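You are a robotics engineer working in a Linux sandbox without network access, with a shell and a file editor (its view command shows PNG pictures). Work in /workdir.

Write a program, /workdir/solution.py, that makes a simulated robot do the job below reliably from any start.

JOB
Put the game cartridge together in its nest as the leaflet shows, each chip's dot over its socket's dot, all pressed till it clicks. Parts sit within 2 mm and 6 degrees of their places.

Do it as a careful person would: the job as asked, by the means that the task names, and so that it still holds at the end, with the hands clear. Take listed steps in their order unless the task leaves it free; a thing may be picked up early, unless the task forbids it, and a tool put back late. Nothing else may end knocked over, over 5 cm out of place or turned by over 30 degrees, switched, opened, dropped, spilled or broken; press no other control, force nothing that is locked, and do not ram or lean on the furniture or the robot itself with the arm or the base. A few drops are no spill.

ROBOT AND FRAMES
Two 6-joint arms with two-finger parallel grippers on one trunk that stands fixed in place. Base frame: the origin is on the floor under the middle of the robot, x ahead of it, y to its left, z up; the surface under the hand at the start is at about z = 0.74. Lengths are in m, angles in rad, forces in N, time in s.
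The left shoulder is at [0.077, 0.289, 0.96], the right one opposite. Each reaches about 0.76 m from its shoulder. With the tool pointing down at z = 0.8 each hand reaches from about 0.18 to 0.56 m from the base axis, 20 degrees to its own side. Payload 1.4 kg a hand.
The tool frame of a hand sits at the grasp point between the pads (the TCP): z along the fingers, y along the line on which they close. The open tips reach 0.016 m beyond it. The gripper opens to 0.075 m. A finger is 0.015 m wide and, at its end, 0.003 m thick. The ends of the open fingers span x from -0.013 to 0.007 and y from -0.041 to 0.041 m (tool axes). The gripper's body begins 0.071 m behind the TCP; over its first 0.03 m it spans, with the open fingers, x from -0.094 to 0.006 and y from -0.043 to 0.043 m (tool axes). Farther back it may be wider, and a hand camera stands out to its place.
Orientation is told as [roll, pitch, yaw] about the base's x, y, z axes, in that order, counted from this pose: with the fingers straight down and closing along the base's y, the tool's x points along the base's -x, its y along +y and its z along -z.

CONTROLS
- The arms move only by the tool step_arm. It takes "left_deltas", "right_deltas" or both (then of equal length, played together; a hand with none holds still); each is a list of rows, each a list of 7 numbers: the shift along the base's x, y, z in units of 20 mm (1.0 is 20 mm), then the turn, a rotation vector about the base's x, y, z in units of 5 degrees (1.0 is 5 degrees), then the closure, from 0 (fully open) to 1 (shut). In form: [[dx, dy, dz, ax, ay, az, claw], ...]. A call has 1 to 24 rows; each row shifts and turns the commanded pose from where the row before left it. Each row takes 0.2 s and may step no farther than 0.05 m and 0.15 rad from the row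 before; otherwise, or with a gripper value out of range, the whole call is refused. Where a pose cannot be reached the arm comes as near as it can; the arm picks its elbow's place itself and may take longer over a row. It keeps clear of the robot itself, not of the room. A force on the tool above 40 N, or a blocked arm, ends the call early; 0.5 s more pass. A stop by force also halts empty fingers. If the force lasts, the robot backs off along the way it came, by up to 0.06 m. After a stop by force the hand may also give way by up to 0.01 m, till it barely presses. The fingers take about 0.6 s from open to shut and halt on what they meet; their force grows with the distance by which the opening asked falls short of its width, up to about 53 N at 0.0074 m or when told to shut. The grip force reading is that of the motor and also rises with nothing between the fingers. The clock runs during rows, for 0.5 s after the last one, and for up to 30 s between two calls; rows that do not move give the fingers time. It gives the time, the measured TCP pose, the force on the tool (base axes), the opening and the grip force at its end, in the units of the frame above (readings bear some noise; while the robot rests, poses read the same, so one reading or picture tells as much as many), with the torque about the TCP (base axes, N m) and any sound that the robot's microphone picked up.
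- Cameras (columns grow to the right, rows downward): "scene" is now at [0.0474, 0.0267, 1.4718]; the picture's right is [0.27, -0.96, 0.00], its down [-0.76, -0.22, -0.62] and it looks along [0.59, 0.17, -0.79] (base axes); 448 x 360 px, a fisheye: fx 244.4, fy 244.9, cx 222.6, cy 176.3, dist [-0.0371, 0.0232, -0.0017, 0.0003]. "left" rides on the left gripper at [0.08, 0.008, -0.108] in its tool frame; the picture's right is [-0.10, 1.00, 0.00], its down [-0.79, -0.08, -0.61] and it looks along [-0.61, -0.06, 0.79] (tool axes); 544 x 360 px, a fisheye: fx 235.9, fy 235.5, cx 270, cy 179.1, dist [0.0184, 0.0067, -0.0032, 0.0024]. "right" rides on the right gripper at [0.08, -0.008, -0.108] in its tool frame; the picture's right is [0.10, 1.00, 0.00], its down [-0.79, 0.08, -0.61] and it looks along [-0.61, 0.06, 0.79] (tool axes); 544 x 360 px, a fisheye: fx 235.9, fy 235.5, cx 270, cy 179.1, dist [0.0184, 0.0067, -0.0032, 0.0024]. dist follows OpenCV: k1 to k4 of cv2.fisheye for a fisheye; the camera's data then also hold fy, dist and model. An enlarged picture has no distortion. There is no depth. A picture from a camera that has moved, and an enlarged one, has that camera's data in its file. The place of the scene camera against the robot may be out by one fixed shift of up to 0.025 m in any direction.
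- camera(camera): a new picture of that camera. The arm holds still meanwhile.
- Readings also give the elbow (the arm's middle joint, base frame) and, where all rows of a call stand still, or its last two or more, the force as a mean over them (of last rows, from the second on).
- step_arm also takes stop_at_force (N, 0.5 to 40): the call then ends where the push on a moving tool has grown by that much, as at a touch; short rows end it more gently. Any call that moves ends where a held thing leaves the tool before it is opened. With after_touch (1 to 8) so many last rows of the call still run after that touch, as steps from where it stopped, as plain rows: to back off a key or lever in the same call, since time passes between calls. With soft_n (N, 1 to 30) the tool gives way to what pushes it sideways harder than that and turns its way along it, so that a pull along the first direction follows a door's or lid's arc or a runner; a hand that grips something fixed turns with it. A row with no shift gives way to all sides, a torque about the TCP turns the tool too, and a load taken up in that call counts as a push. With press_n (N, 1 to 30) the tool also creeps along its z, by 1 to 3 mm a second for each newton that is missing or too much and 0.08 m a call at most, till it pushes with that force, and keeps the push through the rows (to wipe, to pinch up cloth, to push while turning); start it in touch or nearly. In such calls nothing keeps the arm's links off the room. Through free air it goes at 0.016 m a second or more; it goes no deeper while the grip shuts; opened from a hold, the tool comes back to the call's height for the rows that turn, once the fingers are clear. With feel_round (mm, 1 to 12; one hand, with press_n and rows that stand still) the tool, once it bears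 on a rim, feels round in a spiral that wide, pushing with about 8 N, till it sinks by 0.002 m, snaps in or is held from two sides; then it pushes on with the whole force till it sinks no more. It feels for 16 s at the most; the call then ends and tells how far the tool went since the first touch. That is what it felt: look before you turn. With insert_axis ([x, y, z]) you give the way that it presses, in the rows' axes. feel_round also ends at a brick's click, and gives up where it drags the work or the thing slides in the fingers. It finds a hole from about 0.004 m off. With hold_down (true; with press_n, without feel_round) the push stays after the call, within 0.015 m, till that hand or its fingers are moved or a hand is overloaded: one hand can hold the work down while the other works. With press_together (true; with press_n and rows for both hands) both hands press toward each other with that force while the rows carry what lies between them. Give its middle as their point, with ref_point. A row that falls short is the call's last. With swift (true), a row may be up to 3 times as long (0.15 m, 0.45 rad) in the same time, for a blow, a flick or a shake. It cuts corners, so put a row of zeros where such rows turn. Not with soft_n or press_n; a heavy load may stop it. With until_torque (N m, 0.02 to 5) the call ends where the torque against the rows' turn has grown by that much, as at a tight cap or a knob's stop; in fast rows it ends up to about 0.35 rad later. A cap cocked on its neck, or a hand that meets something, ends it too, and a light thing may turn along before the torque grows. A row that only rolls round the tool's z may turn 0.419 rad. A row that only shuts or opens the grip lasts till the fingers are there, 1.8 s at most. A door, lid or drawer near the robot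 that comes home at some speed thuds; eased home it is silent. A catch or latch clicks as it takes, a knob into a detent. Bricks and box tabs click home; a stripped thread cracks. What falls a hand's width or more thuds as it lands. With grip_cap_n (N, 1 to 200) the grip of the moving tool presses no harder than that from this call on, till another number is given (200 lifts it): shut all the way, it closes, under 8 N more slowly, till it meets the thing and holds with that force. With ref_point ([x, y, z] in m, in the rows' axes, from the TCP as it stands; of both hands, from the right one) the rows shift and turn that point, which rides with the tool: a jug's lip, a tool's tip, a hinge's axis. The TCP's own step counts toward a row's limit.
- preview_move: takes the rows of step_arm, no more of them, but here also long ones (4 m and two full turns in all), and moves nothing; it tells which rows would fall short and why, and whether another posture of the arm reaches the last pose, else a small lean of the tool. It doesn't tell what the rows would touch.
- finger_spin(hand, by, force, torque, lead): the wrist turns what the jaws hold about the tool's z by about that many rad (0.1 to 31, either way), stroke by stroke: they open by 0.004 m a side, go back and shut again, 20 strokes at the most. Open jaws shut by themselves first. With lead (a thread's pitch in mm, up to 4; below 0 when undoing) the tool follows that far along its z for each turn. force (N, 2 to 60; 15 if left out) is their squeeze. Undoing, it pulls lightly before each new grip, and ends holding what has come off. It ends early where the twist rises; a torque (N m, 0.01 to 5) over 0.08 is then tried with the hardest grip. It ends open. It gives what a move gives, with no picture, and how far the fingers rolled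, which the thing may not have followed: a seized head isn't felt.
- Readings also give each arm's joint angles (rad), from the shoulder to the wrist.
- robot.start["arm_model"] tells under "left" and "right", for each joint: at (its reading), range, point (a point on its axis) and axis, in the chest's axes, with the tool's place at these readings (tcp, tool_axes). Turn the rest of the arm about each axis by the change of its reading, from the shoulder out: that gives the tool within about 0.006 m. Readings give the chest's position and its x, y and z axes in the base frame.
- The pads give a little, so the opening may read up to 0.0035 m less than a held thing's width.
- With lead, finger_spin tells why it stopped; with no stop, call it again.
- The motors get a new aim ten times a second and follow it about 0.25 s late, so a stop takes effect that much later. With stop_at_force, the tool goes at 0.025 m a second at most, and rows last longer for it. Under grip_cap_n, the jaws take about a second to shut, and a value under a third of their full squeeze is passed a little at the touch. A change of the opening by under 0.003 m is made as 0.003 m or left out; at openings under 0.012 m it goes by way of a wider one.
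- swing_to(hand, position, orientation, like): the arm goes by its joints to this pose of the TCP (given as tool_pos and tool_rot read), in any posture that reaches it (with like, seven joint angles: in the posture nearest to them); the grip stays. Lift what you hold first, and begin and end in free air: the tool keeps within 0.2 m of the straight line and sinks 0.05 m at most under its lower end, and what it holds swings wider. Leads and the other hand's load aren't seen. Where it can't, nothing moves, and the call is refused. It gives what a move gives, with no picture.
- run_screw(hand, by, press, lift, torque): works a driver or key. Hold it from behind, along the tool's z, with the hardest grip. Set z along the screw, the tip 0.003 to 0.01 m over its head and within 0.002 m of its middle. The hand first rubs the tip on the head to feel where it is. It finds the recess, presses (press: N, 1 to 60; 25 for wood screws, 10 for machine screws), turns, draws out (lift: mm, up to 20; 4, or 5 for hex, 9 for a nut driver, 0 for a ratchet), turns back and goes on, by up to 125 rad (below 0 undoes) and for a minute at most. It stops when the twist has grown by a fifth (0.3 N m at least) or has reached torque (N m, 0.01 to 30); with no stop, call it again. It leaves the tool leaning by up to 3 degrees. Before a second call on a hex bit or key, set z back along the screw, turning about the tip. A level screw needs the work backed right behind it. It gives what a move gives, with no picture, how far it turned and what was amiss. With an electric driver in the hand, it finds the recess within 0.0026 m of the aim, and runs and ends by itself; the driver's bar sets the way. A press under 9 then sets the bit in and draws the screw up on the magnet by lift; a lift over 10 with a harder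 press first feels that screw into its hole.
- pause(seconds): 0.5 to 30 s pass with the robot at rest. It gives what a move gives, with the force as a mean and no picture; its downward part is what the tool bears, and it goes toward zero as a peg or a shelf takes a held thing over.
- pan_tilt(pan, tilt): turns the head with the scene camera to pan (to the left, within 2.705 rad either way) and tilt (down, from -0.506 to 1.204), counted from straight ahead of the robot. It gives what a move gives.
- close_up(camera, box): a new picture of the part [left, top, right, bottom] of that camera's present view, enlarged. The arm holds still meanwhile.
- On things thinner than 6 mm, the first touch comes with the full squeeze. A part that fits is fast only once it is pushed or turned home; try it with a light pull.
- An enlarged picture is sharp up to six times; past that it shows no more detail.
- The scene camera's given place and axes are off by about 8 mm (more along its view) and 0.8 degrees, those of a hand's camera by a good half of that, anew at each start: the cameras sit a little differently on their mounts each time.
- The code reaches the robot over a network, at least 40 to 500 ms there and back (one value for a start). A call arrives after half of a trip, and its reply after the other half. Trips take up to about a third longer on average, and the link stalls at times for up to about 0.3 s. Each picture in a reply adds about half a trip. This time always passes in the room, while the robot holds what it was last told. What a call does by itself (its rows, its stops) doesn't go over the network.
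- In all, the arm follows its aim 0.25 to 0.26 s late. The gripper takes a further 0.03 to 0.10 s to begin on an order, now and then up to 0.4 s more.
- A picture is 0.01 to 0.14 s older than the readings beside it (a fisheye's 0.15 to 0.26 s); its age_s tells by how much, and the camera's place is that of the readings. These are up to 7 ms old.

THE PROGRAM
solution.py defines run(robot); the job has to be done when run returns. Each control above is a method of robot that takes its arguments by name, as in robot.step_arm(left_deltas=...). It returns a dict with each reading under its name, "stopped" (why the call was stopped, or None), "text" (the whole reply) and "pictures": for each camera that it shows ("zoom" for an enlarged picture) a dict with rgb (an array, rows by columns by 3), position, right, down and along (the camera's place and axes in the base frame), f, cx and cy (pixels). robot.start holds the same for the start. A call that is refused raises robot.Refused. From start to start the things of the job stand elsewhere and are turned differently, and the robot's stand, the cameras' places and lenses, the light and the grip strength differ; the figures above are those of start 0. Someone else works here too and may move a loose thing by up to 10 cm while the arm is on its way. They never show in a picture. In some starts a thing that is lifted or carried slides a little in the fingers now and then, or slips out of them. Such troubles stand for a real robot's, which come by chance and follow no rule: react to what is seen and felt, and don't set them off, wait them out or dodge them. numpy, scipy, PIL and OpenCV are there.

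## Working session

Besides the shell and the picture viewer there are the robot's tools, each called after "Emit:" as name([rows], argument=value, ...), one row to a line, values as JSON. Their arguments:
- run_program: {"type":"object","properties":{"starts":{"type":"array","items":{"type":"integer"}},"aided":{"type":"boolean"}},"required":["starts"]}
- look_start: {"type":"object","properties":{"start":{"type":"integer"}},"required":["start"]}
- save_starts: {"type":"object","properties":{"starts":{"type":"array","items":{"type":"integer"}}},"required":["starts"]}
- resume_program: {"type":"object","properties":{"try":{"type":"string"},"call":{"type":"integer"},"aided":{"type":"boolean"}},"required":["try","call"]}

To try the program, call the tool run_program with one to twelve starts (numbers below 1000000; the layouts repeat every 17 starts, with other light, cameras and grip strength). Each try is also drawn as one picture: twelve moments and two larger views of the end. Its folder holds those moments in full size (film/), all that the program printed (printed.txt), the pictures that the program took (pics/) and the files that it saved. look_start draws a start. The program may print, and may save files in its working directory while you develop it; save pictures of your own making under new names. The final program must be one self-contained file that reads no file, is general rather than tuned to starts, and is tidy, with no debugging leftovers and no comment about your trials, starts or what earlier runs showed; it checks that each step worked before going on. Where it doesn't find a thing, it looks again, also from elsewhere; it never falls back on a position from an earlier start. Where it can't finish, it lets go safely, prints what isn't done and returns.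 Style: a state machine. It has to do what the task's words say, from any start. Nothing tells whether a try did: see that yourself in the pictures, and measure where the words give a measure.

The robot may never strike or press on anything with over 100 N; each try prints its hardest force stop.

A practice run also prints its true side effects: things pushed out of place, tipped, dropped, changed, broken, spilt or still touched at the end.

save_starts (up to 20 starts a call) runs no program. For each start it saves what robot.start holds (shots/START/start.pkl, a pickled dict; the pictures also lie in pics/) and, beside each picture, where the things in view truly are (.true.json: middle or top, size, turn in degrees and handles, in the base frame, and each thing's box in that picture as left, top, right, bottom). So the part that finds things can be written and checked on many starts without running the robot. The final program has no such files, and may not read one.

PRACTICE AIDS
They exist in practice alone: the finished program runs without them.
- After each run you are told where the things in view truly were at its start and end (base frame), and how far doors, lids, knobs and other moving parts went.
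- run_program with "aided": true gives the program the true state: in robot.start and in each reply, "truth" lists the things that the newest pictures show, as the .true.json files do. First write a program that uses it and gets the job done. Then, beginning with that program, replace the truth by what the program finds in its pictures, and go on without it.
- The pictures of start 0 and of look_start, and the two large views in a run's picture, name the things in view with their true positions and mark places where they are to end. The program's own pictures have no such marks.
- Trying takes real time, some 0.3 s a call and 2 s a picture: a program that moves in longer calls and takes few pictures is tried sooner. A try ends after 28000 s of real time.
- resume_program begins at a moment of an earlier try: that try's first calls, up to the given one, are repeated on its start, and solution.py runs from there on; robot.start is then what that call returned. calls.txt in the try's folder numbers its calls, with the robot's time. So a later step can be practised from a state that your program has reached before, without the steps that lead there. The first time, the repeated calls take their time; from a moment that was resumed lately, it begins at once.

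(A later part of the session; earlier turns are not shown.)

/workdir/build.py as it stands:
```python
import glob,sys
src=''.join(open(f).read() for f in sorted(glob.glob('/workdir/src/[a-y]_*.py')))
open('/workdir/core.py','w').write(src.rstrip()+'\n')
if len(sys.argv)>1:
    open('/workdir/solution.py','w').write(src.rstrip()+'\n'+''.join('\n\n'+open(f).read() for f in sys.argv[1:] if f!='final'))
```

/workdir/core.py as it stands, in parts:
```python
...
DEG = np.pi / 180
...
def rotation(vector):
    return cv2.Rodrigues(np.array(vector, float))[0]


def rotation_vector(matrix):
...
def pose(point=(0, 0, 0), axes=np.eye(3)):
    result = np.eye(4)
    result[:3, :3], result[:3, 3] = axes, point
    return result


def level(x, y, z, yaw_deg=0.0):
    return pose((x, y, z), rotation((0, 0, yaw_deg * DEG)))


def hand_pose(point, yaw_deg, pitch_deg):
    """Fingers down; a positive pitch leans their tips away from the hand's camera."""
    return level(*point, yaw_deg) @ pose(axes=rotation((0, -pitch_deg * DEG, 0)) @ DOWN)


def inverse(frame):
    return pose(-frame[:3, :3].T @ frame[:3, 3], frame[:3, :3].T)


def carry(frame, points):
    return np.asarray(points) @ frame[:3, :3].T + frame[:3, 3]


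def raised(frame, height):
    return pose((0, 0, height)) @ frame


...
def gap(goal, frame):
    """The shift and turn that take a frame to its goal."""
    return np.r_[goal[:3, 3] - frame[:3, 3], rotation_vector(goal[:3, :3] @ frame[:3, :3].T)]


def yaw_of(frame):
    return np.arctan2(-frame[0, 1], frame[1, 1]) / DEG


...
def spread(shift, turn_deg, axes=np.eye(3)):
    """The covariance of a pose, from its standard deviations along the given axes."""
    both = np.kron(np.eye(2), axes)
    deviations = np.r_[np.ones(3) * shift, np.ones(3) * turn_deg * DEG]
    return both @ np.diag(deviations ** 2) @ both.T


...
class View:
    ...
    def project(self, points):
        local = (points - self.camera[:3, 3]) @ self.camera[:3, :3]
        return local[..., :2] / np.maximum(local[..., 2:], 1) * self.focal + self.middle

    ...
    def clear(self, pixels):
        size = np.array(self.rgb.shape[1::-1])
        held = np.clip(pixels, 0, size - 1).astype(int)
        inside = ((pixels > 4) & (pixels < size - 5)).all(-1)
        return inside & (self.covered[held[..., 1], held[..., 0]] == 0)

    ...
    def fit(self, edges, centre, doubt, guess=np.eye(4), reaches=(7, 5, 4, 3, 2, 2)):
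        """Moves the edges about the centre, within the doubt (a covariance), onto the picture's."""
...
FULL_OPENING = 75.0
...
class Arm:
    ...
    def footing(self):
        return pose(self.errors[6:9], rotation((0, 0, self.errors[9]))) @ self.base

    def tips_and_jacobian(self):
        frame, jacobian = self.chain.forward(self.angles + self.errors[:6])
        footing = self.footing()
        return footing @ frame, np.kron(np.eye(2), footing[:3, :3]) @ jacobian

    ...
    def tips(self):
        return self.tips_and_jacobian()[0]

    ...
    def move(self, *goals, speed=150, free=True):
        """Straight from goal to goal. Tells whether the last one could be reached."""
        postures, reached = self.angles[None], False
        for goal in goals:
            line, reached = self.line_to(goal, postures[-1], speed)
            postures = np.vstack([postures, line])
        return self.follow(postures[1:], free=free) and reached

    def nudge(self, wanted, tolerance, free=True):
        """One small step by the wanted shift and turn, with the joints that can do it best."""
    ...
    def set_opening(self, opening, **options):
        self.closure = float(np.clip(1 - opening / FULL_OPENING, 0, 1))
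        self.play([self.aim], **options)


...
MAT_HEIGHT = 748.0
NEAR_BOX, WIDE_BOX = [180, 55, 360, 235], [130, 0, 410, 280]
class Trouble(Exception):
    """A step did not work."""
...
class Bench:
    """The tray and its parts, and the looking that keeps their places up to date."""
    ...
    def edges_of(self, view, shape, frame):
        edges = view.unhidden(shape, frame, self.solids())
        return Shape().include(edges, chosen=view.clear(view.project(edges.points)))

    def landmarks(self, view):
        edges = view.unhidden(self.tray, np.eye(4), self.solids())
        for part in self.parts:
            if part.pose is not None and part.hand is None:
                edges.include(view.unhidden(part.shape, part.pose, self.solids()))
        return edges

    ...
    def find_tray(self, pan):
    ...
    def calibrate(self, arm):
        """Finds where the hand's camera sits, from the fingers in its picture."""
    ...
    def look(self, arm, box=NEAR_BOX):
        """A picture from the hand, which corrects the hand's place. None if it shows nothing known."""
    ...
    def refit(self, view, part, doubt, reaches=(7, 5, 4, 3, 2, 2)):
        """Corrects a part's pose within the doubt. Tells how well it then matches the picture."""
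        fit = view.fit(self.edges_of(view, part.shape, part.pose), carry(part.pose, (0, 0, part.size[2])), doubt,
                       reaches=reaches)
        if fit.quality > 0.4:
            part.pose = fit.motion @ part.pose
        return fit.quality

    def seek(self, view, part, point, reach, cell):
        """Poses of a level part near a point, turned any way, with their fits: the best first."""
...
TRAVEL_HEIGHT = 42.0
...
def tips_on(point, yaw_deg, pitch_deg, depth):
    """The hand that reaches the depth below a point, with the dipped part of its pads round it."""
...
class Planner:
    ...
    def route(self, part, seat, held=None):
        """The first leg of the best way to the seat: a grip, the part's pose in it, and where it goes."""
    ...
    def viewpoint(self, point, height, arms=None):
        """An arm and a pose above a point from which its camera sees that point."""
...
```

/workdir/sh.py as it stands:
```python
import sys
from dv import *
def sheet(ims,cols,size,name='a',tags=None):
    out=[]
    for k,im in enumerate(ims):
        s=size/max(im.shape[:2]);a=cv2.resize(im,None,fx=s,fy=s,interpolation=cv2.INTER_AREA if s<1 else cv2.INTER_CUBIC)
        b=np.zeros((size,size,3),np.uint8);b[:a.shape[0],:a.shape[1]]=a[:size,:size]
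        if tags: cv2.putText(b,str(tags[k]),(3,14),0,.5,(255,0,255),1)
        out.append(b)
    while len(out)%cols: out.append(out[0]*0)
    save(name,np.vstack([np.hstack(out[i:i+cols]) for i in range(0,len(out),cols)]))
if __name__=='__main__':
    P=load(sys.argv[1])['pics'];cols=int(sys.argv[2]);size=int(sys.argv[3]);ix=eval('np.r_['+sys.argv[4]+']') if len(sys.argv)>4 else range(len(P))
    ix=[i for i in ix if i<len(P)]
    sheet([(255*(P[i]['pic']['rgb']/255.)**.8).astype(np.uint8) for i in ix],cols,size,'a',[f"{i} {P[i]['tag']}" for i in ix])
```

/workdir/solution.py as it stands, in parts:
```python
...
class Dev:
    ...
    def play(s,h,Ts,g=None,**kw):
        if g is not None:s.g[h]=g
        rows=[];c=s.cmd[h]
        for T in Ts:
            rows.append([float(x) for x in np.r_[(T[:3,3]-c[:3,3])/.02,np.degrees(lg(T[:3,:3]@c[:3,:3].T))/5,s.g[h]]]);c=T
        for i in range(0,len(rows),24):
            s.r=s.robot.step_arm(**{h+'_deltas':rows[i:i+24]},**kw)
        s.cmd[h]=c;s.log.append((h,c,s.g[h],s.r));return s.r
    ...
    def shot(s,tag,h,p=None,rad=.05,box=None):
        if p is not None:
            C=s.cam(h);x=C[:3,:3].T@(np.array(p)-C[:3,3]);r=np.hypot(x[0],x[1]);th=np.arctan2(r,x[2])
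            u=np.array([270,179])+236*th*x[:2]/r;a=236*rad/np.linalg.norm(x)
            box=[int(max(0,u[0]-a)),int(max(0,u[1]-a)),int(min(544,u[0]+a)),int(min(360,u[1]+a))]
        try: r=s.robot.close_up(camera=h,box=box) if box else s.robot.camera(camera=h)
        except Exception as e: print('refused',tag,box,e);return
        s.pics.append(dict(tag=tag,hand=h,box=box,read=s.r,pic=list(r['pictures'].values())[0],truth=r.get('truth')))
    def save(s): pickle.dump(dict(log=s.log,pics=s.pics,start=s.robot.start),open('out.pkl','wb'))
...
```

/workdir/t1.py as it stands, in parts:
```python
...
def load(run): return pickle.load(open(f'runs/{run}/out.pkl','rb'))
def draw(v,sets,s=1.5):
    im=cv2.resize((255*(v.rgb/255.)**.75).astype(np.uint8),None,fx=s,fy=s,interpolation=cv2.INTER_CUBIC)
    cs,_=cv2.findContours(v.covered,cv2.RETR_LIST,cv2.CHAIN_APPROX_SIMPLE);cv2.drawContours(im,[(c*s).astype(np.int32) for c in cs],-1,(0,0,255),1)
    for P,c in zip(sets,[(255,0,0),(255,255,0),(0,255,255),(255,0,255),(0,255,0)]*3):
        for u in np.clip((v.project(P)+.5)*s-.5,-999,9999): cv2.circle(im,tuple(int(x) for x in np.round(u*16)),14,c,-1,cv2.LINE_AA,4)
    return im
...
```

```bash
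cd /workdir; cat > src/g_skills.py <<'E'
# ---------------------------------------------------------------- handling the parts

def tolerance(frame, across, along, height, tilt_deg, yaw_deg):
    """Scales a pose's error so that 1 is just good enough; x and y are the frame's, made level."""
    axes = rotation((0, 0, yaw_of(frame) * DEG))
    limits = np.array([across, along, height, tilt_deg * DEG, tilt_deg * DEG, yaw_deg * DEG])
    return np.kron(np.eye(2), axes.T) / limits[:, None]


class Hands:
    def __init__(self, bench, planner):
        self.bench, self.planner = bench, planner
        self.active = None

    def rise(self, arm, height=TRAVEL_HEIGHT):
        if arm.tips[2, 3] < height - 3:
            arm.move(raised(arm.tips, height - arm.tips[2, 3]), speed=80)

    def park(self, arm):
        side = 1 if arm.side == "left" else -1
        self.rise(arm, 110)
        arm.move(arm.footing() @ hand_pose((270, side * 400, 930), 0, 0), speed=200)
        if self.active is arm:
            self.active = None

    def travel(self, arm, goal):
        """To a pose over the tray, above all that stands on it, with the other arm out of the way."""
        if self.active not in (None, arm):
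            self.park(self.active)
        self.active = arm
        self.rise(arm)
        above = raised(goal, max(0, TRAVEL_HEIGHT - goal[2, 3]))
        if not arm.move(above):
            raise Trouble("the arm falls short")

    def sight(self, arm, box=NEAR_BOX):
        view = self.bench.look(arm, box)
        if view is None:
            raise Trouble("the hand's camera shows nothing known")
        return view

    def steer(self, arm, observe, limits, tries, free=True):
        """Looks and corrects till the hand is where observe() wants it. Returns the scaled error."""
        for attempt in range(tries + 1):
            goal = observe()
            wanted = gap(goal, arm.tips)
            error = np.linalg.norm(limits @ wanted)
            note("steer", np.r_[wanted[:3], wanted[3:] / DEG], error)
            if error < 1 or attempt == tries or not arm.nudge(wanted, limits, free):
                return error

    def pick(self, part, grip, turned):
        arm, bench = grip.arm, self.bench
        hold = inverse(part.pose) @ turned @ grip.tips

        def observe(height):
            view = self.sight(arm)
            if bench.refit(view, part, spread((1, 1, 0.2), (0.2, 0.2, 2))) < 0.4:
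                raise Trouble("it is not where it was")
            return raised(part.pose @ hold, height)

        arm.closure = 1 - min(grip.width + 10, FULL_OPENING) / FULL_OPENING
        self.travel(arm, raised(part.pose @ hold, 25))
        arm.move(observe(part.grip_depth + 6), speed=60)
        self.steer(arm, lambda: observe(part.grip_depth + 4), tolerance(arm.tips, 2, 1.5, 2.5, 2, 3), 2)
        arm.move(raised(part.pose @ hold, 0.3), speed=20)
        self.steer(arm, lambda: observe(0), tolerance(arm.tips, 1.5, 1.5, 0.6, 1.5, 3), 6)
        part.hand, part.in_hand = arm, inverse(arm.tips) @ part.pose
        part.in_hand[1, 3] = 0
        arm.set_opening(0, grip_cap_n=GRIP_FORCE)
        note("closed", arm.opening, arm.reading[arm.side + "_finger_force"])
        self.watch(part, spread((1, 0.7, 1), (1.5, 1.5, 3)))
        arm.move(raised(arm.tips, 12), speed=40)
        self.watch(part)

    def watch(self, part, doubt=spread((0.5, 0.2, 0.5), (0.7, 2, 0.7))):
        """Looks at the part in the hand, and at what lies beyond it."""
        arm = part.hand
        view = self.sight(arm)
        axes = np.kron(np.eye(2), arm.tips[:3, :3])
        quality = self.bench.refit(view, part, axes @ doubt @ axes.T)
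        step = gap(inverse(arm.tips) @ part.pose, part.in_hand)
        part.in_hand = inverse(arm.tips) @ part.pose
        note("watch", quality, np.r_[step[:3], step[3:] / DEG], part.pose[:3, 3])
        return quality


GRIP_FORCE = 30


E
cat > dev.py <<'E'
import pickle, time
np.set_printoptions(precision=2,suppress=True,linewidth=220)
VIEWS=[];STATE=dict(n=0,t=0,draw=None)
def note(*a): print(f"[{STATE['n']} {STATE['t']:.0f}s]",*[round(float(x),2) if isinstance(x,(float,np.floating)) else x for x in a],flush=True)
class Recorder:
    def __init__(s,robot): s._r=robot;s.start=robot.start;s.Refused=robot.Refused;s.log=[]
    def __getattr__(s,m):
        def call(**k):
            r=getattr(s._r,m)(**k);STATE['n']+=1;STATE['t']=r.get('time_s',STATE['t'])
            s.log.append((m,k,{**r,'pictures':{c:{a:b for a,b in p.items() if a!='rgb'} for c,p in r.get('pictures',{}).items()}}))
            if r.get('stopped'): note('STOPPED',r['stopped'])
            if m=='step_arm':
                for l in r['text'].splitlines():
                    if not l.startswith(('time_s','left','right','chest','head')): note('TEXT',l[:400])
            return r
        return call
    def save(s):
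        if not hasattr(s._r,'replay'): pickle.dump(dict(start=s.start,log=s.log),open('rec.pkl','wb'))
_reg=Bench.register
def _register(self,view,centre,doubt):
    c0=view.camera.copy();fit=_reg(self,view,centre,doubt)
    m=np.r_[carry(inverse(fit.motion),centre)-centre,-rotation_vector(fit.motion[:3,:3])/DEG]
    note('  reg q',fit.quality,fit.seen,m,'sd',np.sqrt(np.diag(doubt))[:3].round(1));STATE['view']=view
    if STATE['draw']: STATE['draw'](self,view)
    return fit
Bench.register=_register
_refit=Bench.refit
def _refit2(self,view,*a,**k):
    q=_refit(self,view,*a,**k)
    if STATE['draw']: STATE['draw'](self,view)
    return q
Bench.refit=_refit2
def dev_run(robot,body):
    rec=Recorder(robot)
    try: body(rec)
    except Trouble as e: note('TROUBLE',e)
    finally: rec.save()
def setup(robot):
    b=Bench(robot);pl=Planner(b);H=Hands(b,pl)
    for a in b.arms: a.base=pose((0,0,-MAT_HEIGHT));H.park(a)
    note('tray',b.find_tray(0.),inverse(b.arms[0].base)[:3,3],yaw_of(b.arms[0].base))
    return b,pl,H
def locate(b,pl,H,part,arms=None):
    arm,fr=pl.viewpoint(part.holder,70 ,arms);H.travel(arm,fr)
    if not arm.mount_known:
        arm.mount_known=b.calibrate(arm);note('mount',arm.mount_known,arm.camera[:3,3])
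    part.pose=None
    view=H.sight(arm,WIDE_BOX)
    found=b.seek(view,part,part.holder,14,.6);note('seek',[(round(f.quality,2),f.matched,round(yaw_of(p))) for p,f in found],found[0][0][:3,3])
    part.pose=found[0][0]
    if STATE['draw']: STATE['draw'](b,view)
def greet(b,pl,H,arm):
    _,fr=pl.viewpoint((0,0,10),90,[arm]);H.travel(arm,fr)
    arm.mount_known=b.calibrate(arm);note('mount',arm.mount_known,arm.camera[:3,3]);H.sight(arm,WIDE_BOX)
E
cat > x1.py <<'E'
def body(robot):
    b,pl,H=setup(robot);P=b.parts
    greet(b,pl,H,b.arms[0])
    part=P[0];locate(b,pl,H,part)
    seat=raised(part.seat,2.5)
    g,a,e,done=pl.route(part,seat);arm=g.arm;note('route',arm.side,yaw_of(a@g.tips),np.degrees(np.arcsin(-g.tips[2,0])),done)
    H.pick(part,g,a)
    def obs(h):
        H.watch(part);return raised(e,h)@inverse(part.in_hand)
    H.travel(arm,raised(e,25)@inverse(part.in_hand))
    arm.move(obs(9),speed=60)
    H.steer(arm,lambda:obs(6),tolerance(e,.7,.7,2.5,1.5,1),6)
    arm.move(raised(e,0)@inverse(part.in_hand),speed=20)
    H.steer(arm,lambda:obs(0),tolerance(e,.7,.7,1,1.5,1),4)
    arm.set_opening(g.width+5);part.hand=None
    arm.move(raised(arm.tips,15),speed=40);part.pose=part.seat if done else e
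    v=H.sight(arm);b.refit(v,part,spread(2,2));note('rest',part.pose[:3,3],rotation_vector(part.pose[:3,:3])/DEG)
    if not done: return
    arm.set_opening(0,grip_cap_n=200)
    pitch=np.degrees(np.arcsin(-g.tips[2,0]))
    T=part.pose@tips_on((8,5,6.07),yaw_of(arm.tips),pitch,.3)
    arm.move(raised(T,6),speed=40);H.sight(arm);arm.move(raised(T,0),speed=20);H.sight(arm)
    q0=arm.angles;J=arm.tips_and_jacobian()[1];K=np.array([80,80,80,40,10,10])*1e3
    for F in(2,4,7,10,14,18,22,0):
        arm.play([q0+arm.lag.mean(0)+J[2]*-F/K],2);v=H.sight(arm);b.refit(v,part,spread(1,1));r=arm.reading
        note('F',F,'e',(arm.aim-arm.angles)*1e3,'dq',(arm.angles-q0)*1e3,r[arm.side+'_mean force'],r[arm.side+'_moment'],'tips',(inverse(T)@arm.tips)[:3,3],gap(arm.tips,T)[:3],'part',part.pose[:3,3])
    H.rise(arm);v=H.sight(arm);b.refit(v,part,spread(2,2));note('rest',part.pose[:3,3],rotation_vector(part.pose[:3,:3])/DEG)
    print(robot.preview_move(**{arm.side+'_deltas':[[0,0,0,0,0,0,0]]})['text'])
    print(robot.preview_move(**{arm.side+'_deltas':[[20,0,0,0,0,0,0]]})['text'])
def run(robot): dev_run(robot,body)
E
cat > replay.py <<'E'
"python3 replay.py RUN [first:last:step calls to draw] [cols size]"
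import sys,pickle,glob,cv2,numpy as np,importlib.util
from t1 import draw
from sh import sheet
run=sys.argv[1];rec=pickle.load(open(f'runs/{run}/rec.pkl','rb'))
spec=importlib.util.spec_from_file_location('sol','solution.py');S=importlib.util.module_from_spec(spec);spec.loader.exec_module(S)
want=set(eval('np.r_['+sys.argv[2]+']').tolist()) if len(sys.argv)>2 else set();ims={}
class End(BaseException):pass
class Rep:
    replay=True;start=rec['start'];Refused=RuntimeError;k=0
    def __getattr__(s,m):
        def call(**kw):
            if s.k>=len(rec['log']) or (want and s.k>max(want)): raise End
            mm,_,r=rec['log'][s.k];s.k+=1
            if mm!=m: print('diverged',s.k,m,mm);raise End
            r=dict(r);r['pictures']={c:{**p,'rgb':cv2.imread(f'runs/{run}/pics/{s.k:03d}_{c}.png')[...,::-1].copy()} for c,p in r['pictures'].items()}
            return r
        return call
def hook(b,v):
    if S.STATE['n'] in want:
        e=b.landmarks(v);sets=[e.points[v.clear(v.project(e.points))]]+[b.edges_of(v,p.shape,p.pose).points for p in b.parts if p.hand]
        ims[S.STATE['n']]=draw(v,sets if 'raw' not in sys.argv else [])
S.STATE['draw']=hook
try:S.run(Rep())
except End:pass
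if ims: sheet(list(ims.values()),int(sys.argv[3]) if len(sys.argv)>3 else 4,int(sys.argv[4]) if len(sys.argv)>4 else 480,'a',list(ims))
E
python3 build.py dev.py x1.py; python3 -c "import solution"
```

```text
(no output)
```

Emit:
run_program(starts=[0,10,9,4])

```text
start 0: the program ran to its end; ended at 28 s after 22 calls; force stops 0; side effects: cart board is still touched; picture: runs/007_start0/film.png
truly, at the start (base frame, m): cartridge board middle [0.395, 0.15, 0.763], turned 90.0 degrees; game chip middle [0.41, -0.115, 0.762], turned -90.0 degrees; save chip middle [0.34, -0.115, 0.762], turned 90.0 degrees; lock chip middle [0.27, -0.115, 0.762], turned 0.0 degrees; coin cell middle [0.375, -0.18, 0.759], turned -90.0 degrees; tin shield middle [0.305, -0.18, 0.759], turned -90.0 degrees; cartridge front shell middle [0.231, 0.008, 0.754], turned 46.0 degrees; cartridge back shell middle [0.36, 0.01, 0.76], turned -90.0 degrees; teal job tray middle [0.325, 0.01, 0.767], turned -90.0 degrees; leaflet middle [0.58, 0.01, 0.873], turned -90.0 degrees
truly, at the end (base frame, m): cartridge board middle [0.395, 0.15, 0.763], turned 90.0 degrees; game chip middle [0.41, -0.115, 0.762], turned -90.0 degrees; save chip middle [0.34, -0.115, 0.762], turned 90.0 degrees; lock chip middle [0.27, -0.115, 0.762], turned 0.0 degrees; coin cell middle [0.375, -0.18, 0.759], turned -90.0 degrees; tin shield middle [0.305, -0.18, 0.759], turned -90.0 degrees; cartridge front shell middle [0.231, 0.008, 0.754], turned 46.0 degrees; cartridge back shell middle [0.36, 0.01, 0.76], turned -90.0 degrees; teal job tray middle [0.325, 0.01, 0.767], turned -90.0 degrees; leaflet middle [0.58, 0.01, 0.873], turned -90.0 degrees; white parts box inner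 wall middle [0.272, -0.7, 0.741], turned to 0.0 degrees (shut 90.0, open 0.0); white parts box wall top middle [0.272, -0.725, 0.741], turned to -0.0 degrees (shut 90.0, open 0.0); white parts box front wall middle [0.272, -0.751, 0.741], turned to -0.0 degrees (shut 90.0, open 0.0); white parts box right front ear middle [0.163, -0.749, 0.741], turned to -0.0 degrees (shut 90.0, open 0.0); white parts box left front ear middle [0.381, -0.749, 0.741], turned to -0.0 degrees (shut 90.0, open 0.0)
truly, parts that move: white parts box inner wall turns from 90 (shut) to 0 (open) degrees: 0 at the start, 0 to 0 on the way, 0 at the end; white parts box wall top turns from 90 (shut) to 0 (open) degrees: -0 at the start, -0 to -0 on the way, -0 at the end; white parts box front wall turns from 90 (shut) to 0 (open) degrees: -0 at the start, -0 to -0 on the way, -0 at the end; white parts box right front ear turns from 90 (shut) to 0 (open) degrees: -0 at the start, -0 to -0 on the way, -0 at the end; white parts box left front ear turns from 90 (shut) to 0 (open) degrees: -0 at the start, -0 to -0 on the way, -0 at the end
[5 7s]   reg q 0.94 1140 [ 1.29  0.59 -1.54 -0.45 -0.11 -0.18] sd [15. 15. 15.]
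[5 7s] tray True [370.92  28.06 748.  ] -0.91
[7 12s] mount True [  80.89    4.7  -120.63]
[8 12s]   reg q 0.91 1017 [11.35 20.06  1.28 -1.73  0.07  2.9 ] sd [23.3 22.9 13.1]
[10 15s]   reg q 0.86 458 [-0.15 -3.58  0.79 -0.27 -0.29 -0.13] sd [3.4 2.8 2.1]
[10 15s] seek [(0.86, 546, -180), (0.86, 545, -180), (0.56, 355, 179), (0.44, 276, -180)] [ 35.23 139.79  11.92]
[10 15s] route left 90.1 -0.0 True
[12 19s]   reg q 0.93 640 [-2.55  1.93 -0.07  0.14  0.81 -0.1 ] sd [9.6 7.2 7.7]
[14 21s]   reg q 0.94 640 [ 1.18  0.    1.02 -0.06 -0.2   0.15] sd [1.3 1.  1. ]
[14 21s] steer [-0.49 -0.59 -1.88 -0.07 -0.06 -0.28] 0.88
[16 23s]   reg q 0.93 640 [ 0.13  0.6   0.2   0.14 -0.03  0.14] sd [1.1 0.9 0.8]
[16 23s] steer [-0.32 -0.49  0.85  0.03  0.17 -0.2 ] 1.48
[18 24s]   reg q 0.92 640 [-0.53 -1.68 -0.71 -0.02  0.01 -0.3 ] sd [1.1 0.8 0.8]
[18 24s] steer [ 0.92  2.05  0.27  0.83 -0.1   0.51] 1.67
[20 26s]   reg q 0.94 640 [-0.48 -0.23 -0.13 -0.01  0.05 -0.06] sd [1.1 0.8 0.8]
[20 26s] steer [-0.42 -0.61  0.19  0.86 -0.07  0.06] 0.82
[21 28s] closed 50.0 31.6
[22 28s]   reg q 0.0 0 [ 0.  0.  0. -0. -0. -0.] sd [1.1 0.8 0.8]
[22 28s] TROUBLE the hand's camera shows nothing known

start 10: the program ran to its end; ended at 25 s after 22 calls; force stops 0; side effects: cart board is still touched; picture: runs/007_start10/film.png
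truly, at the start (base frame, m): cartridge board middle [0.445, 0.25, 0.763], turned 90.0 degrees; game chip middle [0.46, -0.015, 0.762], turned -90.0 degrees; save chip middle [0.39, -0.015, 0.762], turned 90.0 degrees; lock chip middle [0.32, -0.015, 0.762], turned 0.0 degrees; coin cell middle [0.425, -0.08, 0.759], turned -90.0 degrees; tin shield middle [0.355, -0.08, 0.759], turned -90.0 degrees; cartridge front shell middle [0.309, 0.304, 0.754], turned -36.0 degrees; white parts box inner wall middle [0.322, -0.6, 0.741], turned to 0.0 degrees (shut 90.0, open 0.0); white parts box wall top middle [0.322, -0.625, 0.741], turned to -0.0 degrees (shut 90.0, open 0.0); teal job tray middle [0.375, 0.11, 0.767], turned -90.0 degrees; cartridge back shell middle [0.41, 0.11, 0.76], turned -90.0 degrees; white parts box front wall middle [0.322, -0.651, 0.741], turned to -0.0 degrees (shut 90.0, open 0.0); white parts box right front ear middle [0.213, -0.648, 0.741], turned to -0.0 degrees (shut 90.0, open 0.0); white parts box left front ear middle [0.431, -0.648, 0.741], turned to -0.0 degrees (shut 90.0, open 0.0); leaflet middle [0.63, 0.11, 0.873], turned -90.0 degrees; white parts box middle [0.322, -0.75, 0.741], turned -180.0 degrees
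truly, at the end (base frame, m): cartridge board middle [0.445, 0.25, 0.763], turned 90.0 degrees; game chip middle [0.46, -0.015, 0.762], turned -90.0 degrees; save chip middle [0.39, -0.015, 0.762], turned 90.0 degrees; lock chip middle [0.32, -0.015, 0.762], turned 0.0 degrees; coin cell middle [0.425, -0.08, 0.759], turned -90.0 degrees; tin shield middle [0.355, -0.08, 0.759], turned -90.0 degrees; cartridge front shell middle [0.309, 0.304, 0.754], turned -36.0 degrees; cartridge back shell middle [0.41, 0.11, 0.76], turned -90.0 degrees; teal job tray middle [0.375, 0.11, 0.767], turned -90.0 degrees; leaflet middle [0.63, 0.11, 0.873], turned -90.0 degrees; white parts box inner wall middle [0.322, -0.6, 0.741], turned to 0.0 degrees (shut 90.0, open 0.0); white parts box wall top middle [0.322, -0.625, 0.741], turned to -0.0 degrees (shut 90.0, open 0.0); white parts box right front ear middle [0.213, -0.648, 0.741], turned to -0.0 degrees (shut 90.0, open 0.0); white parts box front wall middle [0.322, -0.651, 0.741], turned to -0.0 degrees (shut 90.0, open 0.0); white parts box left front ear middle [0.431, -0.648, 0.741], turned to -0.0 degrees (shut 90.0, open 0.0); white parts box right side middle [0.213, -0.75, 0.741], turned to 0.0 degrees (shut 90.0, open 0.0)
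truly, parts that move: white parts box inner wall turns from 90 (shut) to 0 (open) degrees: 0 at the start, 0 to 0 on the way, 0 at the end; white parts box wall top turns from 90 (shut) to 0 (open) degrees: -0 at the start, -0 to -0 on the way, -0 at the end; white parts box front wall turns from 90 (shut) to 0 (open) degrees: -0 at the start, -0 to -0 on the way, -0 at the end; white parts box right front ear turns from 90 (shut) to 0 (open) degrees: -0 at the start, -0 to -0 on the way, -0 at the end; white parts box left front ear turns from 90 (shut) to 0 (open) degrees: -0 at the start, -0 to -0 on the way, -0 at the end; white parts box right side turns from 90 (shut) to 0 (open) degrees: 0 at the start, 0 to 0 on the way, 0 at the end
[5 5s]   reg q 0.93 1139 [-0.45  0.17  1.53 -0.34  0.15 -0.08] sd [15. 15. 15.]
[5 5s] tray True [406.04  96.76 748.  ] 0.6
[7 9s] mount True [  81.23    7.42 -128.99]
[8 9s]   reg q 0.9 1102 [ -3.24 -14.31   0.33   0.68  -1.97  -3.33] sd [23.7 23.  13.6]
[10 12s]   reg q 0.86 471 [ 0.77 -3.02  1.36 -0.32 -0.72 -0.07] sd [4.4 4.  3.1]
[10 12s] seek [(0.82, 517, -180), (0.82, 517, -180), (0.42, 265, -180), (0.41, 257, 177)] [ 35.19 139.7   11.81]
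[10 12s] route left 90.1 -0.0 True
[12 17s]   reg q 0.95 640 [-2.54  0.12 -0.29  0.11  0.89 -0.21] sd [9.5 7.4 7.9]
[14 19s]   reg q 0.92 640 [ 0.12  0.52  0.87  0.08 -0.03  0.11] sd [1.3 1.  1. ]
[14 19s] steer [ 0.63  0.37 -1.89  0.24 -0.13 -0.04] 0.89
[16 21s]   reg q 0.94 640 [ 0.43  0.64  0.22 -0.09 -0.05  0.15] sd [1.1 0.9 0.9]
[16 21s] steer [ 1.15  0.36  1.15  0.22 -0.18 -0.14] 2.09
[18 22s]   reg q 0.92 640 [-0.27 -0.9  -0.11  0.1   0.01 -0.27] sd [1.  0.9 0.9]
[18 22s] steer [ 0.7   1.4   0.57  0.96 -0.2  -0.77] 1.58
[20 23s]   reg q 0.94 640 [ 0.05 -0.36  0.05 -0.03 -0.    0.  ] sd [1.  0.9 0.9]
[20 23s] steer [ 0.31  0.29  0.18  1.39 -0.2  -1.18] 1.1
[21 25s] closed 49.9 31.2
[22 25s]   reg q 0.0 0 [ 0.  0.  0. -0. -0. -0.] sd [1.  0.9 0.9]
[22 25s] TROUBLE the hand's camera shows nothing known

start 9: the program ran to its end; ended at 25 s after 22 calls; force stops 0; side effects: cart board is still touched; picture: runs/007_start9/film.png
truly, at the start (base frame, m): cartridge board middle [0.495, 0.2, 0.763], turned 90.0 degrees; game chip middle [0.51, -0.065, 0.762], turned -90.0 degrees; save chip middle [0.44, -0.065, 0.762], turned 90.0 degrees; lock chip middle [0.37, -0.065, 0.762], turned 0.0 degrees; coin cell middle [0.475, -0.13, 0.759], turned -90.0 degrees; tin shield middle [0.405, -0.13, 0.759], turned -90.0 degrees; cartridge front shell middle [0.309, 0.164, 0.754], turned 148.0 degrees; white parts box inner wall middle [0.372, -0.65, 0.741], turned to 0.0 degrees (shut 90.0, open 0.0); teal job tray middle [0.425, 0.06, 0.767], turned -90.0 degrees; cartridge back shell middle [0.46, 0.06, 0.76], turned -90.0 degrees; white parts box wall top middle [0.372, -0.675, 0.741], turned to -0.0 degrees (shut 90.0, open 0.0);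 white parts box right front ear middle [0.263, -0.698, 0.741], turned to -0.0 degrees (shut 90.0, open 0.0); white parts box front wall middle [0.372, -0.701, 0.741], turned to -0.0 degrees (shut 90.0, open 0.0); white parts box left front ear middle [0.481, -0.698, 0.741], turned to -0.0 degrees (shut 90.0, open 0.0); white parts box right side middle [0.263, -0.8, 0.741], turned to 0.0 degrees (shut 90.0, open 0.0); white parts box middle [0.372, -0.8, 0.741], turned -180.0 degrees
truly, at the end (base frame, m): cartridge board middle [0.495, 0.2, 0.763], turned 90.0 degrees; game chip middle [0.51, -0.065, 0.762], turned -90.0 degrees; save chip middle [0.44, -0.065, 0.762], turned 90.0 degrees; lock chip middle [0.37, -0.065, 0.762], turned 0.0 degrees; coin cell middle [0.475, -0.13, 0.759], turned -90.0 degrees; tin shield middle [0.405, -0.13, 0.759], turned -90.0 degrees; cartridge front shell middle [0.309, 0.164, 0.754], turned 148.0 degrees; cartridge back shell middle [0.46, 0.06, 0.76], turned -90.0 degrees; teal job tray middle [0.425, 0.06, 0.767], turned -90.0 degrees; leaflet middle [0.68, 0.06, 0.873], turned -90.0 degrees; white parts box inner wall middle [0.372, -0.65, 0.741], turned to 0.0 degrees (shut 90.0, open 0.0); white parts box wall top middle [0.372, -0.675, 0.741], turned to -0.0 degrees (shut 90.0, open 0.0); white parts box right front ear middle [0.263, -0.698, 0.741], turned to -0.0 degrees (shut 90.0, open 0.0); white parts box front wall middle [0.372, -0.701, 0.741], turned to -0.0 degrees (shut 90.0, open 0.0); white parts box left front ear middle [0.481, -0.698, 0.741], turned to -0.0 degrees (shut 90.0, open 0.0); white parts box right side middle [0.263, -0.8, 0.741], turned to 0.0 degrees (shut 90.0, open 0.0)
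truly, parts that move: white parts box inner wall turns from 90 (shut) to 0 (open) degrees: 0 at the start, 0 to 0 on the way, 0 at the end; white parts box wall top turns from 90 (shut) to 0 (open) degrees: -0 at the start, -0 to -0 on the way, -0 at the end; white parts box right front ear turns from 90 (shut) to 0 (open) degrees: -0 at the start, -0 to -0 on the way, -0 at the end; white parts box front wall turns from 90 (shut) to 0 (open) degrees: -0 at the start, -0 to -0 on the way, -0 at the end; white parts box left front ear turns from 90 (shut) to 0 (open) degrees: -0 at the start, -0 to -0 on the way, -0 at the end; white parts box right side turns from 90 (shut) to 0 (open) degrees: 0 at the start, 0 to 0 on the way, 0 at the end
[5 6s]   reg q 0.86 1118 [ 0.75  0.86  0.19 -0.29 -0.17 -0.04] sd [15. 15. 15.]
[5 6s] tray True [472.19  55.54 748.  ] -0.06
[7 11s] mount True [  78.99    7.38 -128.66]
[8 11s]   reg q 0.88 919 [11.07 -9.59  3.1  -1.8  -3.28  2.13] sd [24.2 23.7 16.2]
[10 14s]   reg q 0.91 144 [ 0.83 -1.88  2.77 -0.16 -0.42 -0.15] sd [3.9 3.5 2.6]
[10 14s] seek [(0.89, 565, -180), (0.89, 564, -180), (0.5, 313, -180), (0.45, 287, 1)] [ 34.75 140.39  12.78]
[10 14s] route left 90.32 -0.0 True
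[12 17s]   reg q 0.93 640 [-0.57  1.78 -1.56  0.57  0.24  0.13] sd [3.6 3.3 3.6]
[14 18s]   reg q 0.93 640 [ 0.02 -1.86  0.3  -0.   -0.12 -0.14] sd [1.1 1.  1.1]
[14 18s] steer [-0.83  2.05 -3.1   0.07  0.25  0.03] 1.7
[16 20s]   reg q 0.95 640 [ 0.22  0.48  0.56  0.   -0.08  0.  ] sd [1. 1. 1.]
[16 20s] steer [ 0.08  0.03 -0.15  0.02 -0.16 -0.19] 0.13
[18 22s]   reg q 0.94 640 [-0.03  0.78 -0.27 -0.04  0.07  0.23] sd [1. 1. 1.]
[18 22s] steer [-1.25  0.02 -0.77  0.04  0.33 -0.04] 1.55
[20 23s]   reg q 0.94 639 [ 0.47  1.02 -0.07 -0.03 -0.03  0.14] sd [1. 1. 1.]
[20 23s] steer [-0.68  0.45 -0.   -0.86  0.47  0.95] 0.91
[21 25s] closed 50.0 26.4
[22 25s]   reg q 0.0 0 [ 0.  0.  0. -0. -0. -0.] sd [1. 1. 1.]
[22 25s] TROUBLE the hand's camera shows nothing known

start 4: the program ran to its end; ended at 21 s after 11 calls; force stops 1, the hardest at 40 N; side effects: none; picture: runs/007_start4/film.png
truly, at the start (base frame, m): cartridge board middle [0.545, 0.05, 0.763], turned 90.0 degrees; game chip middle [0.56, -0.215, 0.762], turned -90.0 degrees; save chip middle [0.49, -0.215, 0.762], turned 90.0 degrees; lock chip middle [0.42, -0.215, 0.762], turned 0.0 degrees; coin cell middle [0.525, -0.28, 0.759], turned -90.0 degrees; tin shield middle [0.455, -0.28, 0.759], turned -90.0 degrees; cartridge front shell middle [0.381, 0.026, 0.754], turned 138.0 degrees; teal job tray middle [0.475, -0.09, 0.767], turned -90.0 degrees; cartridge back shell middle [0.51, -0.09, 0.76], turned -90.0 degrees; leaflet middle [0.73, -0.09, 0.873], turned -90.0 degrees
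truly, at the end (base frame, m): cartridge board middle [0.543, 0.047, 0.765], turned 88.0 degrees; game chip middle [0.56, -0.215, 0.76], turned -90.0 degrees; save chip middle [0.49, -0.215, 0.76], turned 90.0 degrees; lock chip middle [0.42, -0.215, 0.76], turned 0.0 degrees; coin cell middle [0.525, -0.28, 0.757], turned -90.0 degrees; tin shield middle [0.455, -0.28, 0.757], turned -90.0 degrees; cartridge front shell middle [0.381, 0.026, 0.753], turned 138.0 degrees; cartridge back shell middle [0.511, -0.09, 0.758], turned -90.0 degrees; teal job tray middle [0.476, -0.09, 0.766], turned -90.0 degrees; leaflet middle [0.73, -0.09, 0.873], turned -90.0 degrees
[5 5s]   reg q 0.9 1117 [ 0.76  1.26  0.39 -0.13  0.11 -0.09] sd [15. 15. 15.]
[5 5s] tray True [520.5 -66.5 748. ] -0.95
[7 10s] mount True [  76.81    6.05 -117.48]
[8 10s]   reg q 0.9 936 [ 12.25  37.58 -10.55   2.5    2.69   0.35] sd [25.5 26.5 23.2]
[10 16s]   reg q 0.81 291 [-0.4  -3.88 -0.31  0.33  0.21 -0.35] sd [ 9.8 10.1 11. ]
[10 16s] seek [(0.75, 479, -180), (0.75, 478, -180), (0.75, 478, -180), (0.74, 476, -180)] [ 35.05 139.42  11.88]
[10 16s] route left -89.92 20.0 False
[11 20s] STOPPED stopped in row 13 (left hand): the force on the tool passed its limit at 40 N (the readings are from after the stop); the commanded pose is now the measured one
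[11 20s] TEXT stops so far: 1, the hardest at 40 N
[11 20s] TEXT stopped in row 13 (left hand): the force on the tool passed its limit at 40 N (the readings are from after the stop); the commanded pose is now the measured one
[11 20s] TROUBLE the arm falls short
```

View /workdir/runs/007_start4/film.png

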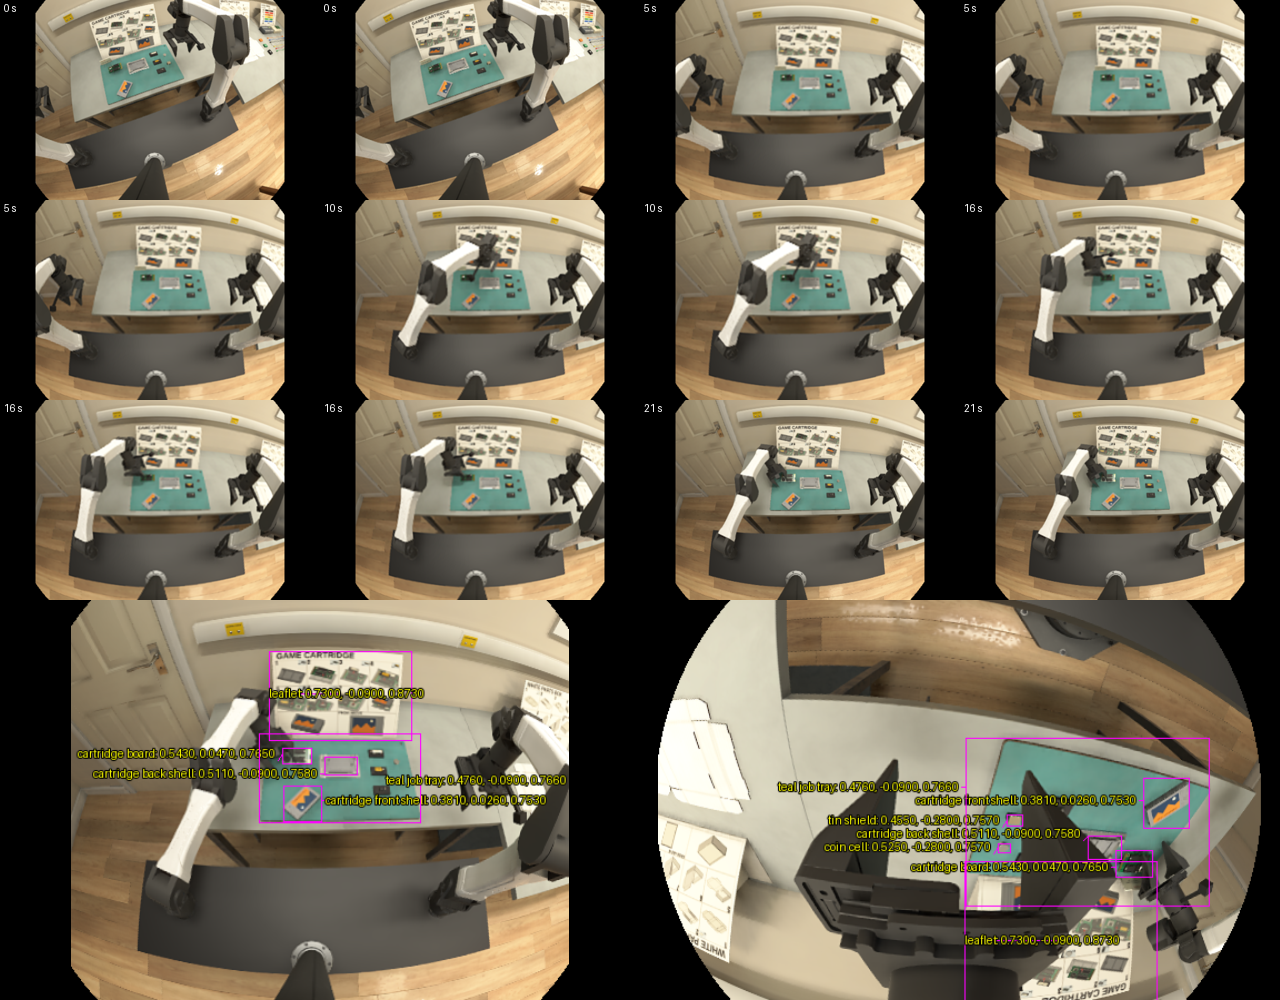

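```bash
cd /workdir; python3 - <<'E'
import pickle,numpy as np
np.set_printoptions(precision=2,suppress=True,linewidth=200)
L=pickle.load(open('runs/007_start4/rec.pkl','rb'))['log']
for k in(5,8,10):
    m,a,r=L[k];print(r['left_tool_pos'],r['left_tool_rot'],r['left_joint angles'],r['left_wrist_force'])
print(np.array(L[10][1]['left_deltas']))
E
```

```text
Traceback (most recent call last):
  File "<stdin>", line 3, in <module>
FileNotFoundError: [Errno 2] No such file or directory: 'runs/007_start4/rec.pkl'
```

```bash
cd /workdir; ls -la runs/007_start4 runs/007_start0; tail -3 runs/007_start4/printed.txt | cut -c1-200; cat runs/007_start4/calls.txt
```

```text
runs/007_start0:
total 1052
drwxr-xr-x  4 agent agent   4096 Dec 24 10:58 .
drwxr-xr-x 15 agent agent   4096 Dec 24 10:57 ..
-rw-r--r--  1 agent agent    404 Jan  1  1970 calls.txt
drwxr-xr-x  2 agent agent   4096 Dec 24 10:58 film
-rw-r--r--  1 agent agent 994488 Jan  1  1970 film.png
drwxr-xr-x  2 agent agent   4096 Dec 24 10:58 pics
-rw-r--r--  1 agent agent   1268 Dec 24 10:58 printed.txt
-rw-r--r--  1 agent agent  55781 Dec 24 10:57 solution.py

runs/007_start4:
total 1116
drwxr-xr-x  4 agent agent    4096 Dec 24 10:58 .
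drwxr-xr-x 15 agent agent    4096 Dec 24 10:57 ..
-rw-r--r--  1 agent agent     195 Jan  1  1970 calls.txt
drwxr-xr-x  2 agent agent    4096 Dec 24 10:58 film
-rw-r--r--  1 agent agent 1056846 Jan  1  1970 film.png
drwxr-xr-x  2 agent agent    4096 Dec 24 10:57 pics
-rw-r--r--  1 agent agent     932 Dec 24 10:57 printed.txt
-rw-r--r--  1 agent agent   55781 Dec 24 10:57 solution.py
[11 20s] TEXT stops so far: 1, the hardest at 40 N
[11 20s] TEXT stopped in row 13 (left hand): the force on the tool passed its limit at 40 N (the readings are from after the stop); the commanded pose is now the measured one
[11 20s] TROUBLE the arm falls short
1 1.6 s step_arm
2 3.4 s step_arm
3 4.7 s pan_tilt
4 4.7 s close_up
5 5.1 s close_up
6 10.2 s step_arm
7 10.3 s close_up
8 10.5 s close_up
9 16.1 s step_arm
10 16.2 s close_up
11 20.5 s step_arm
```

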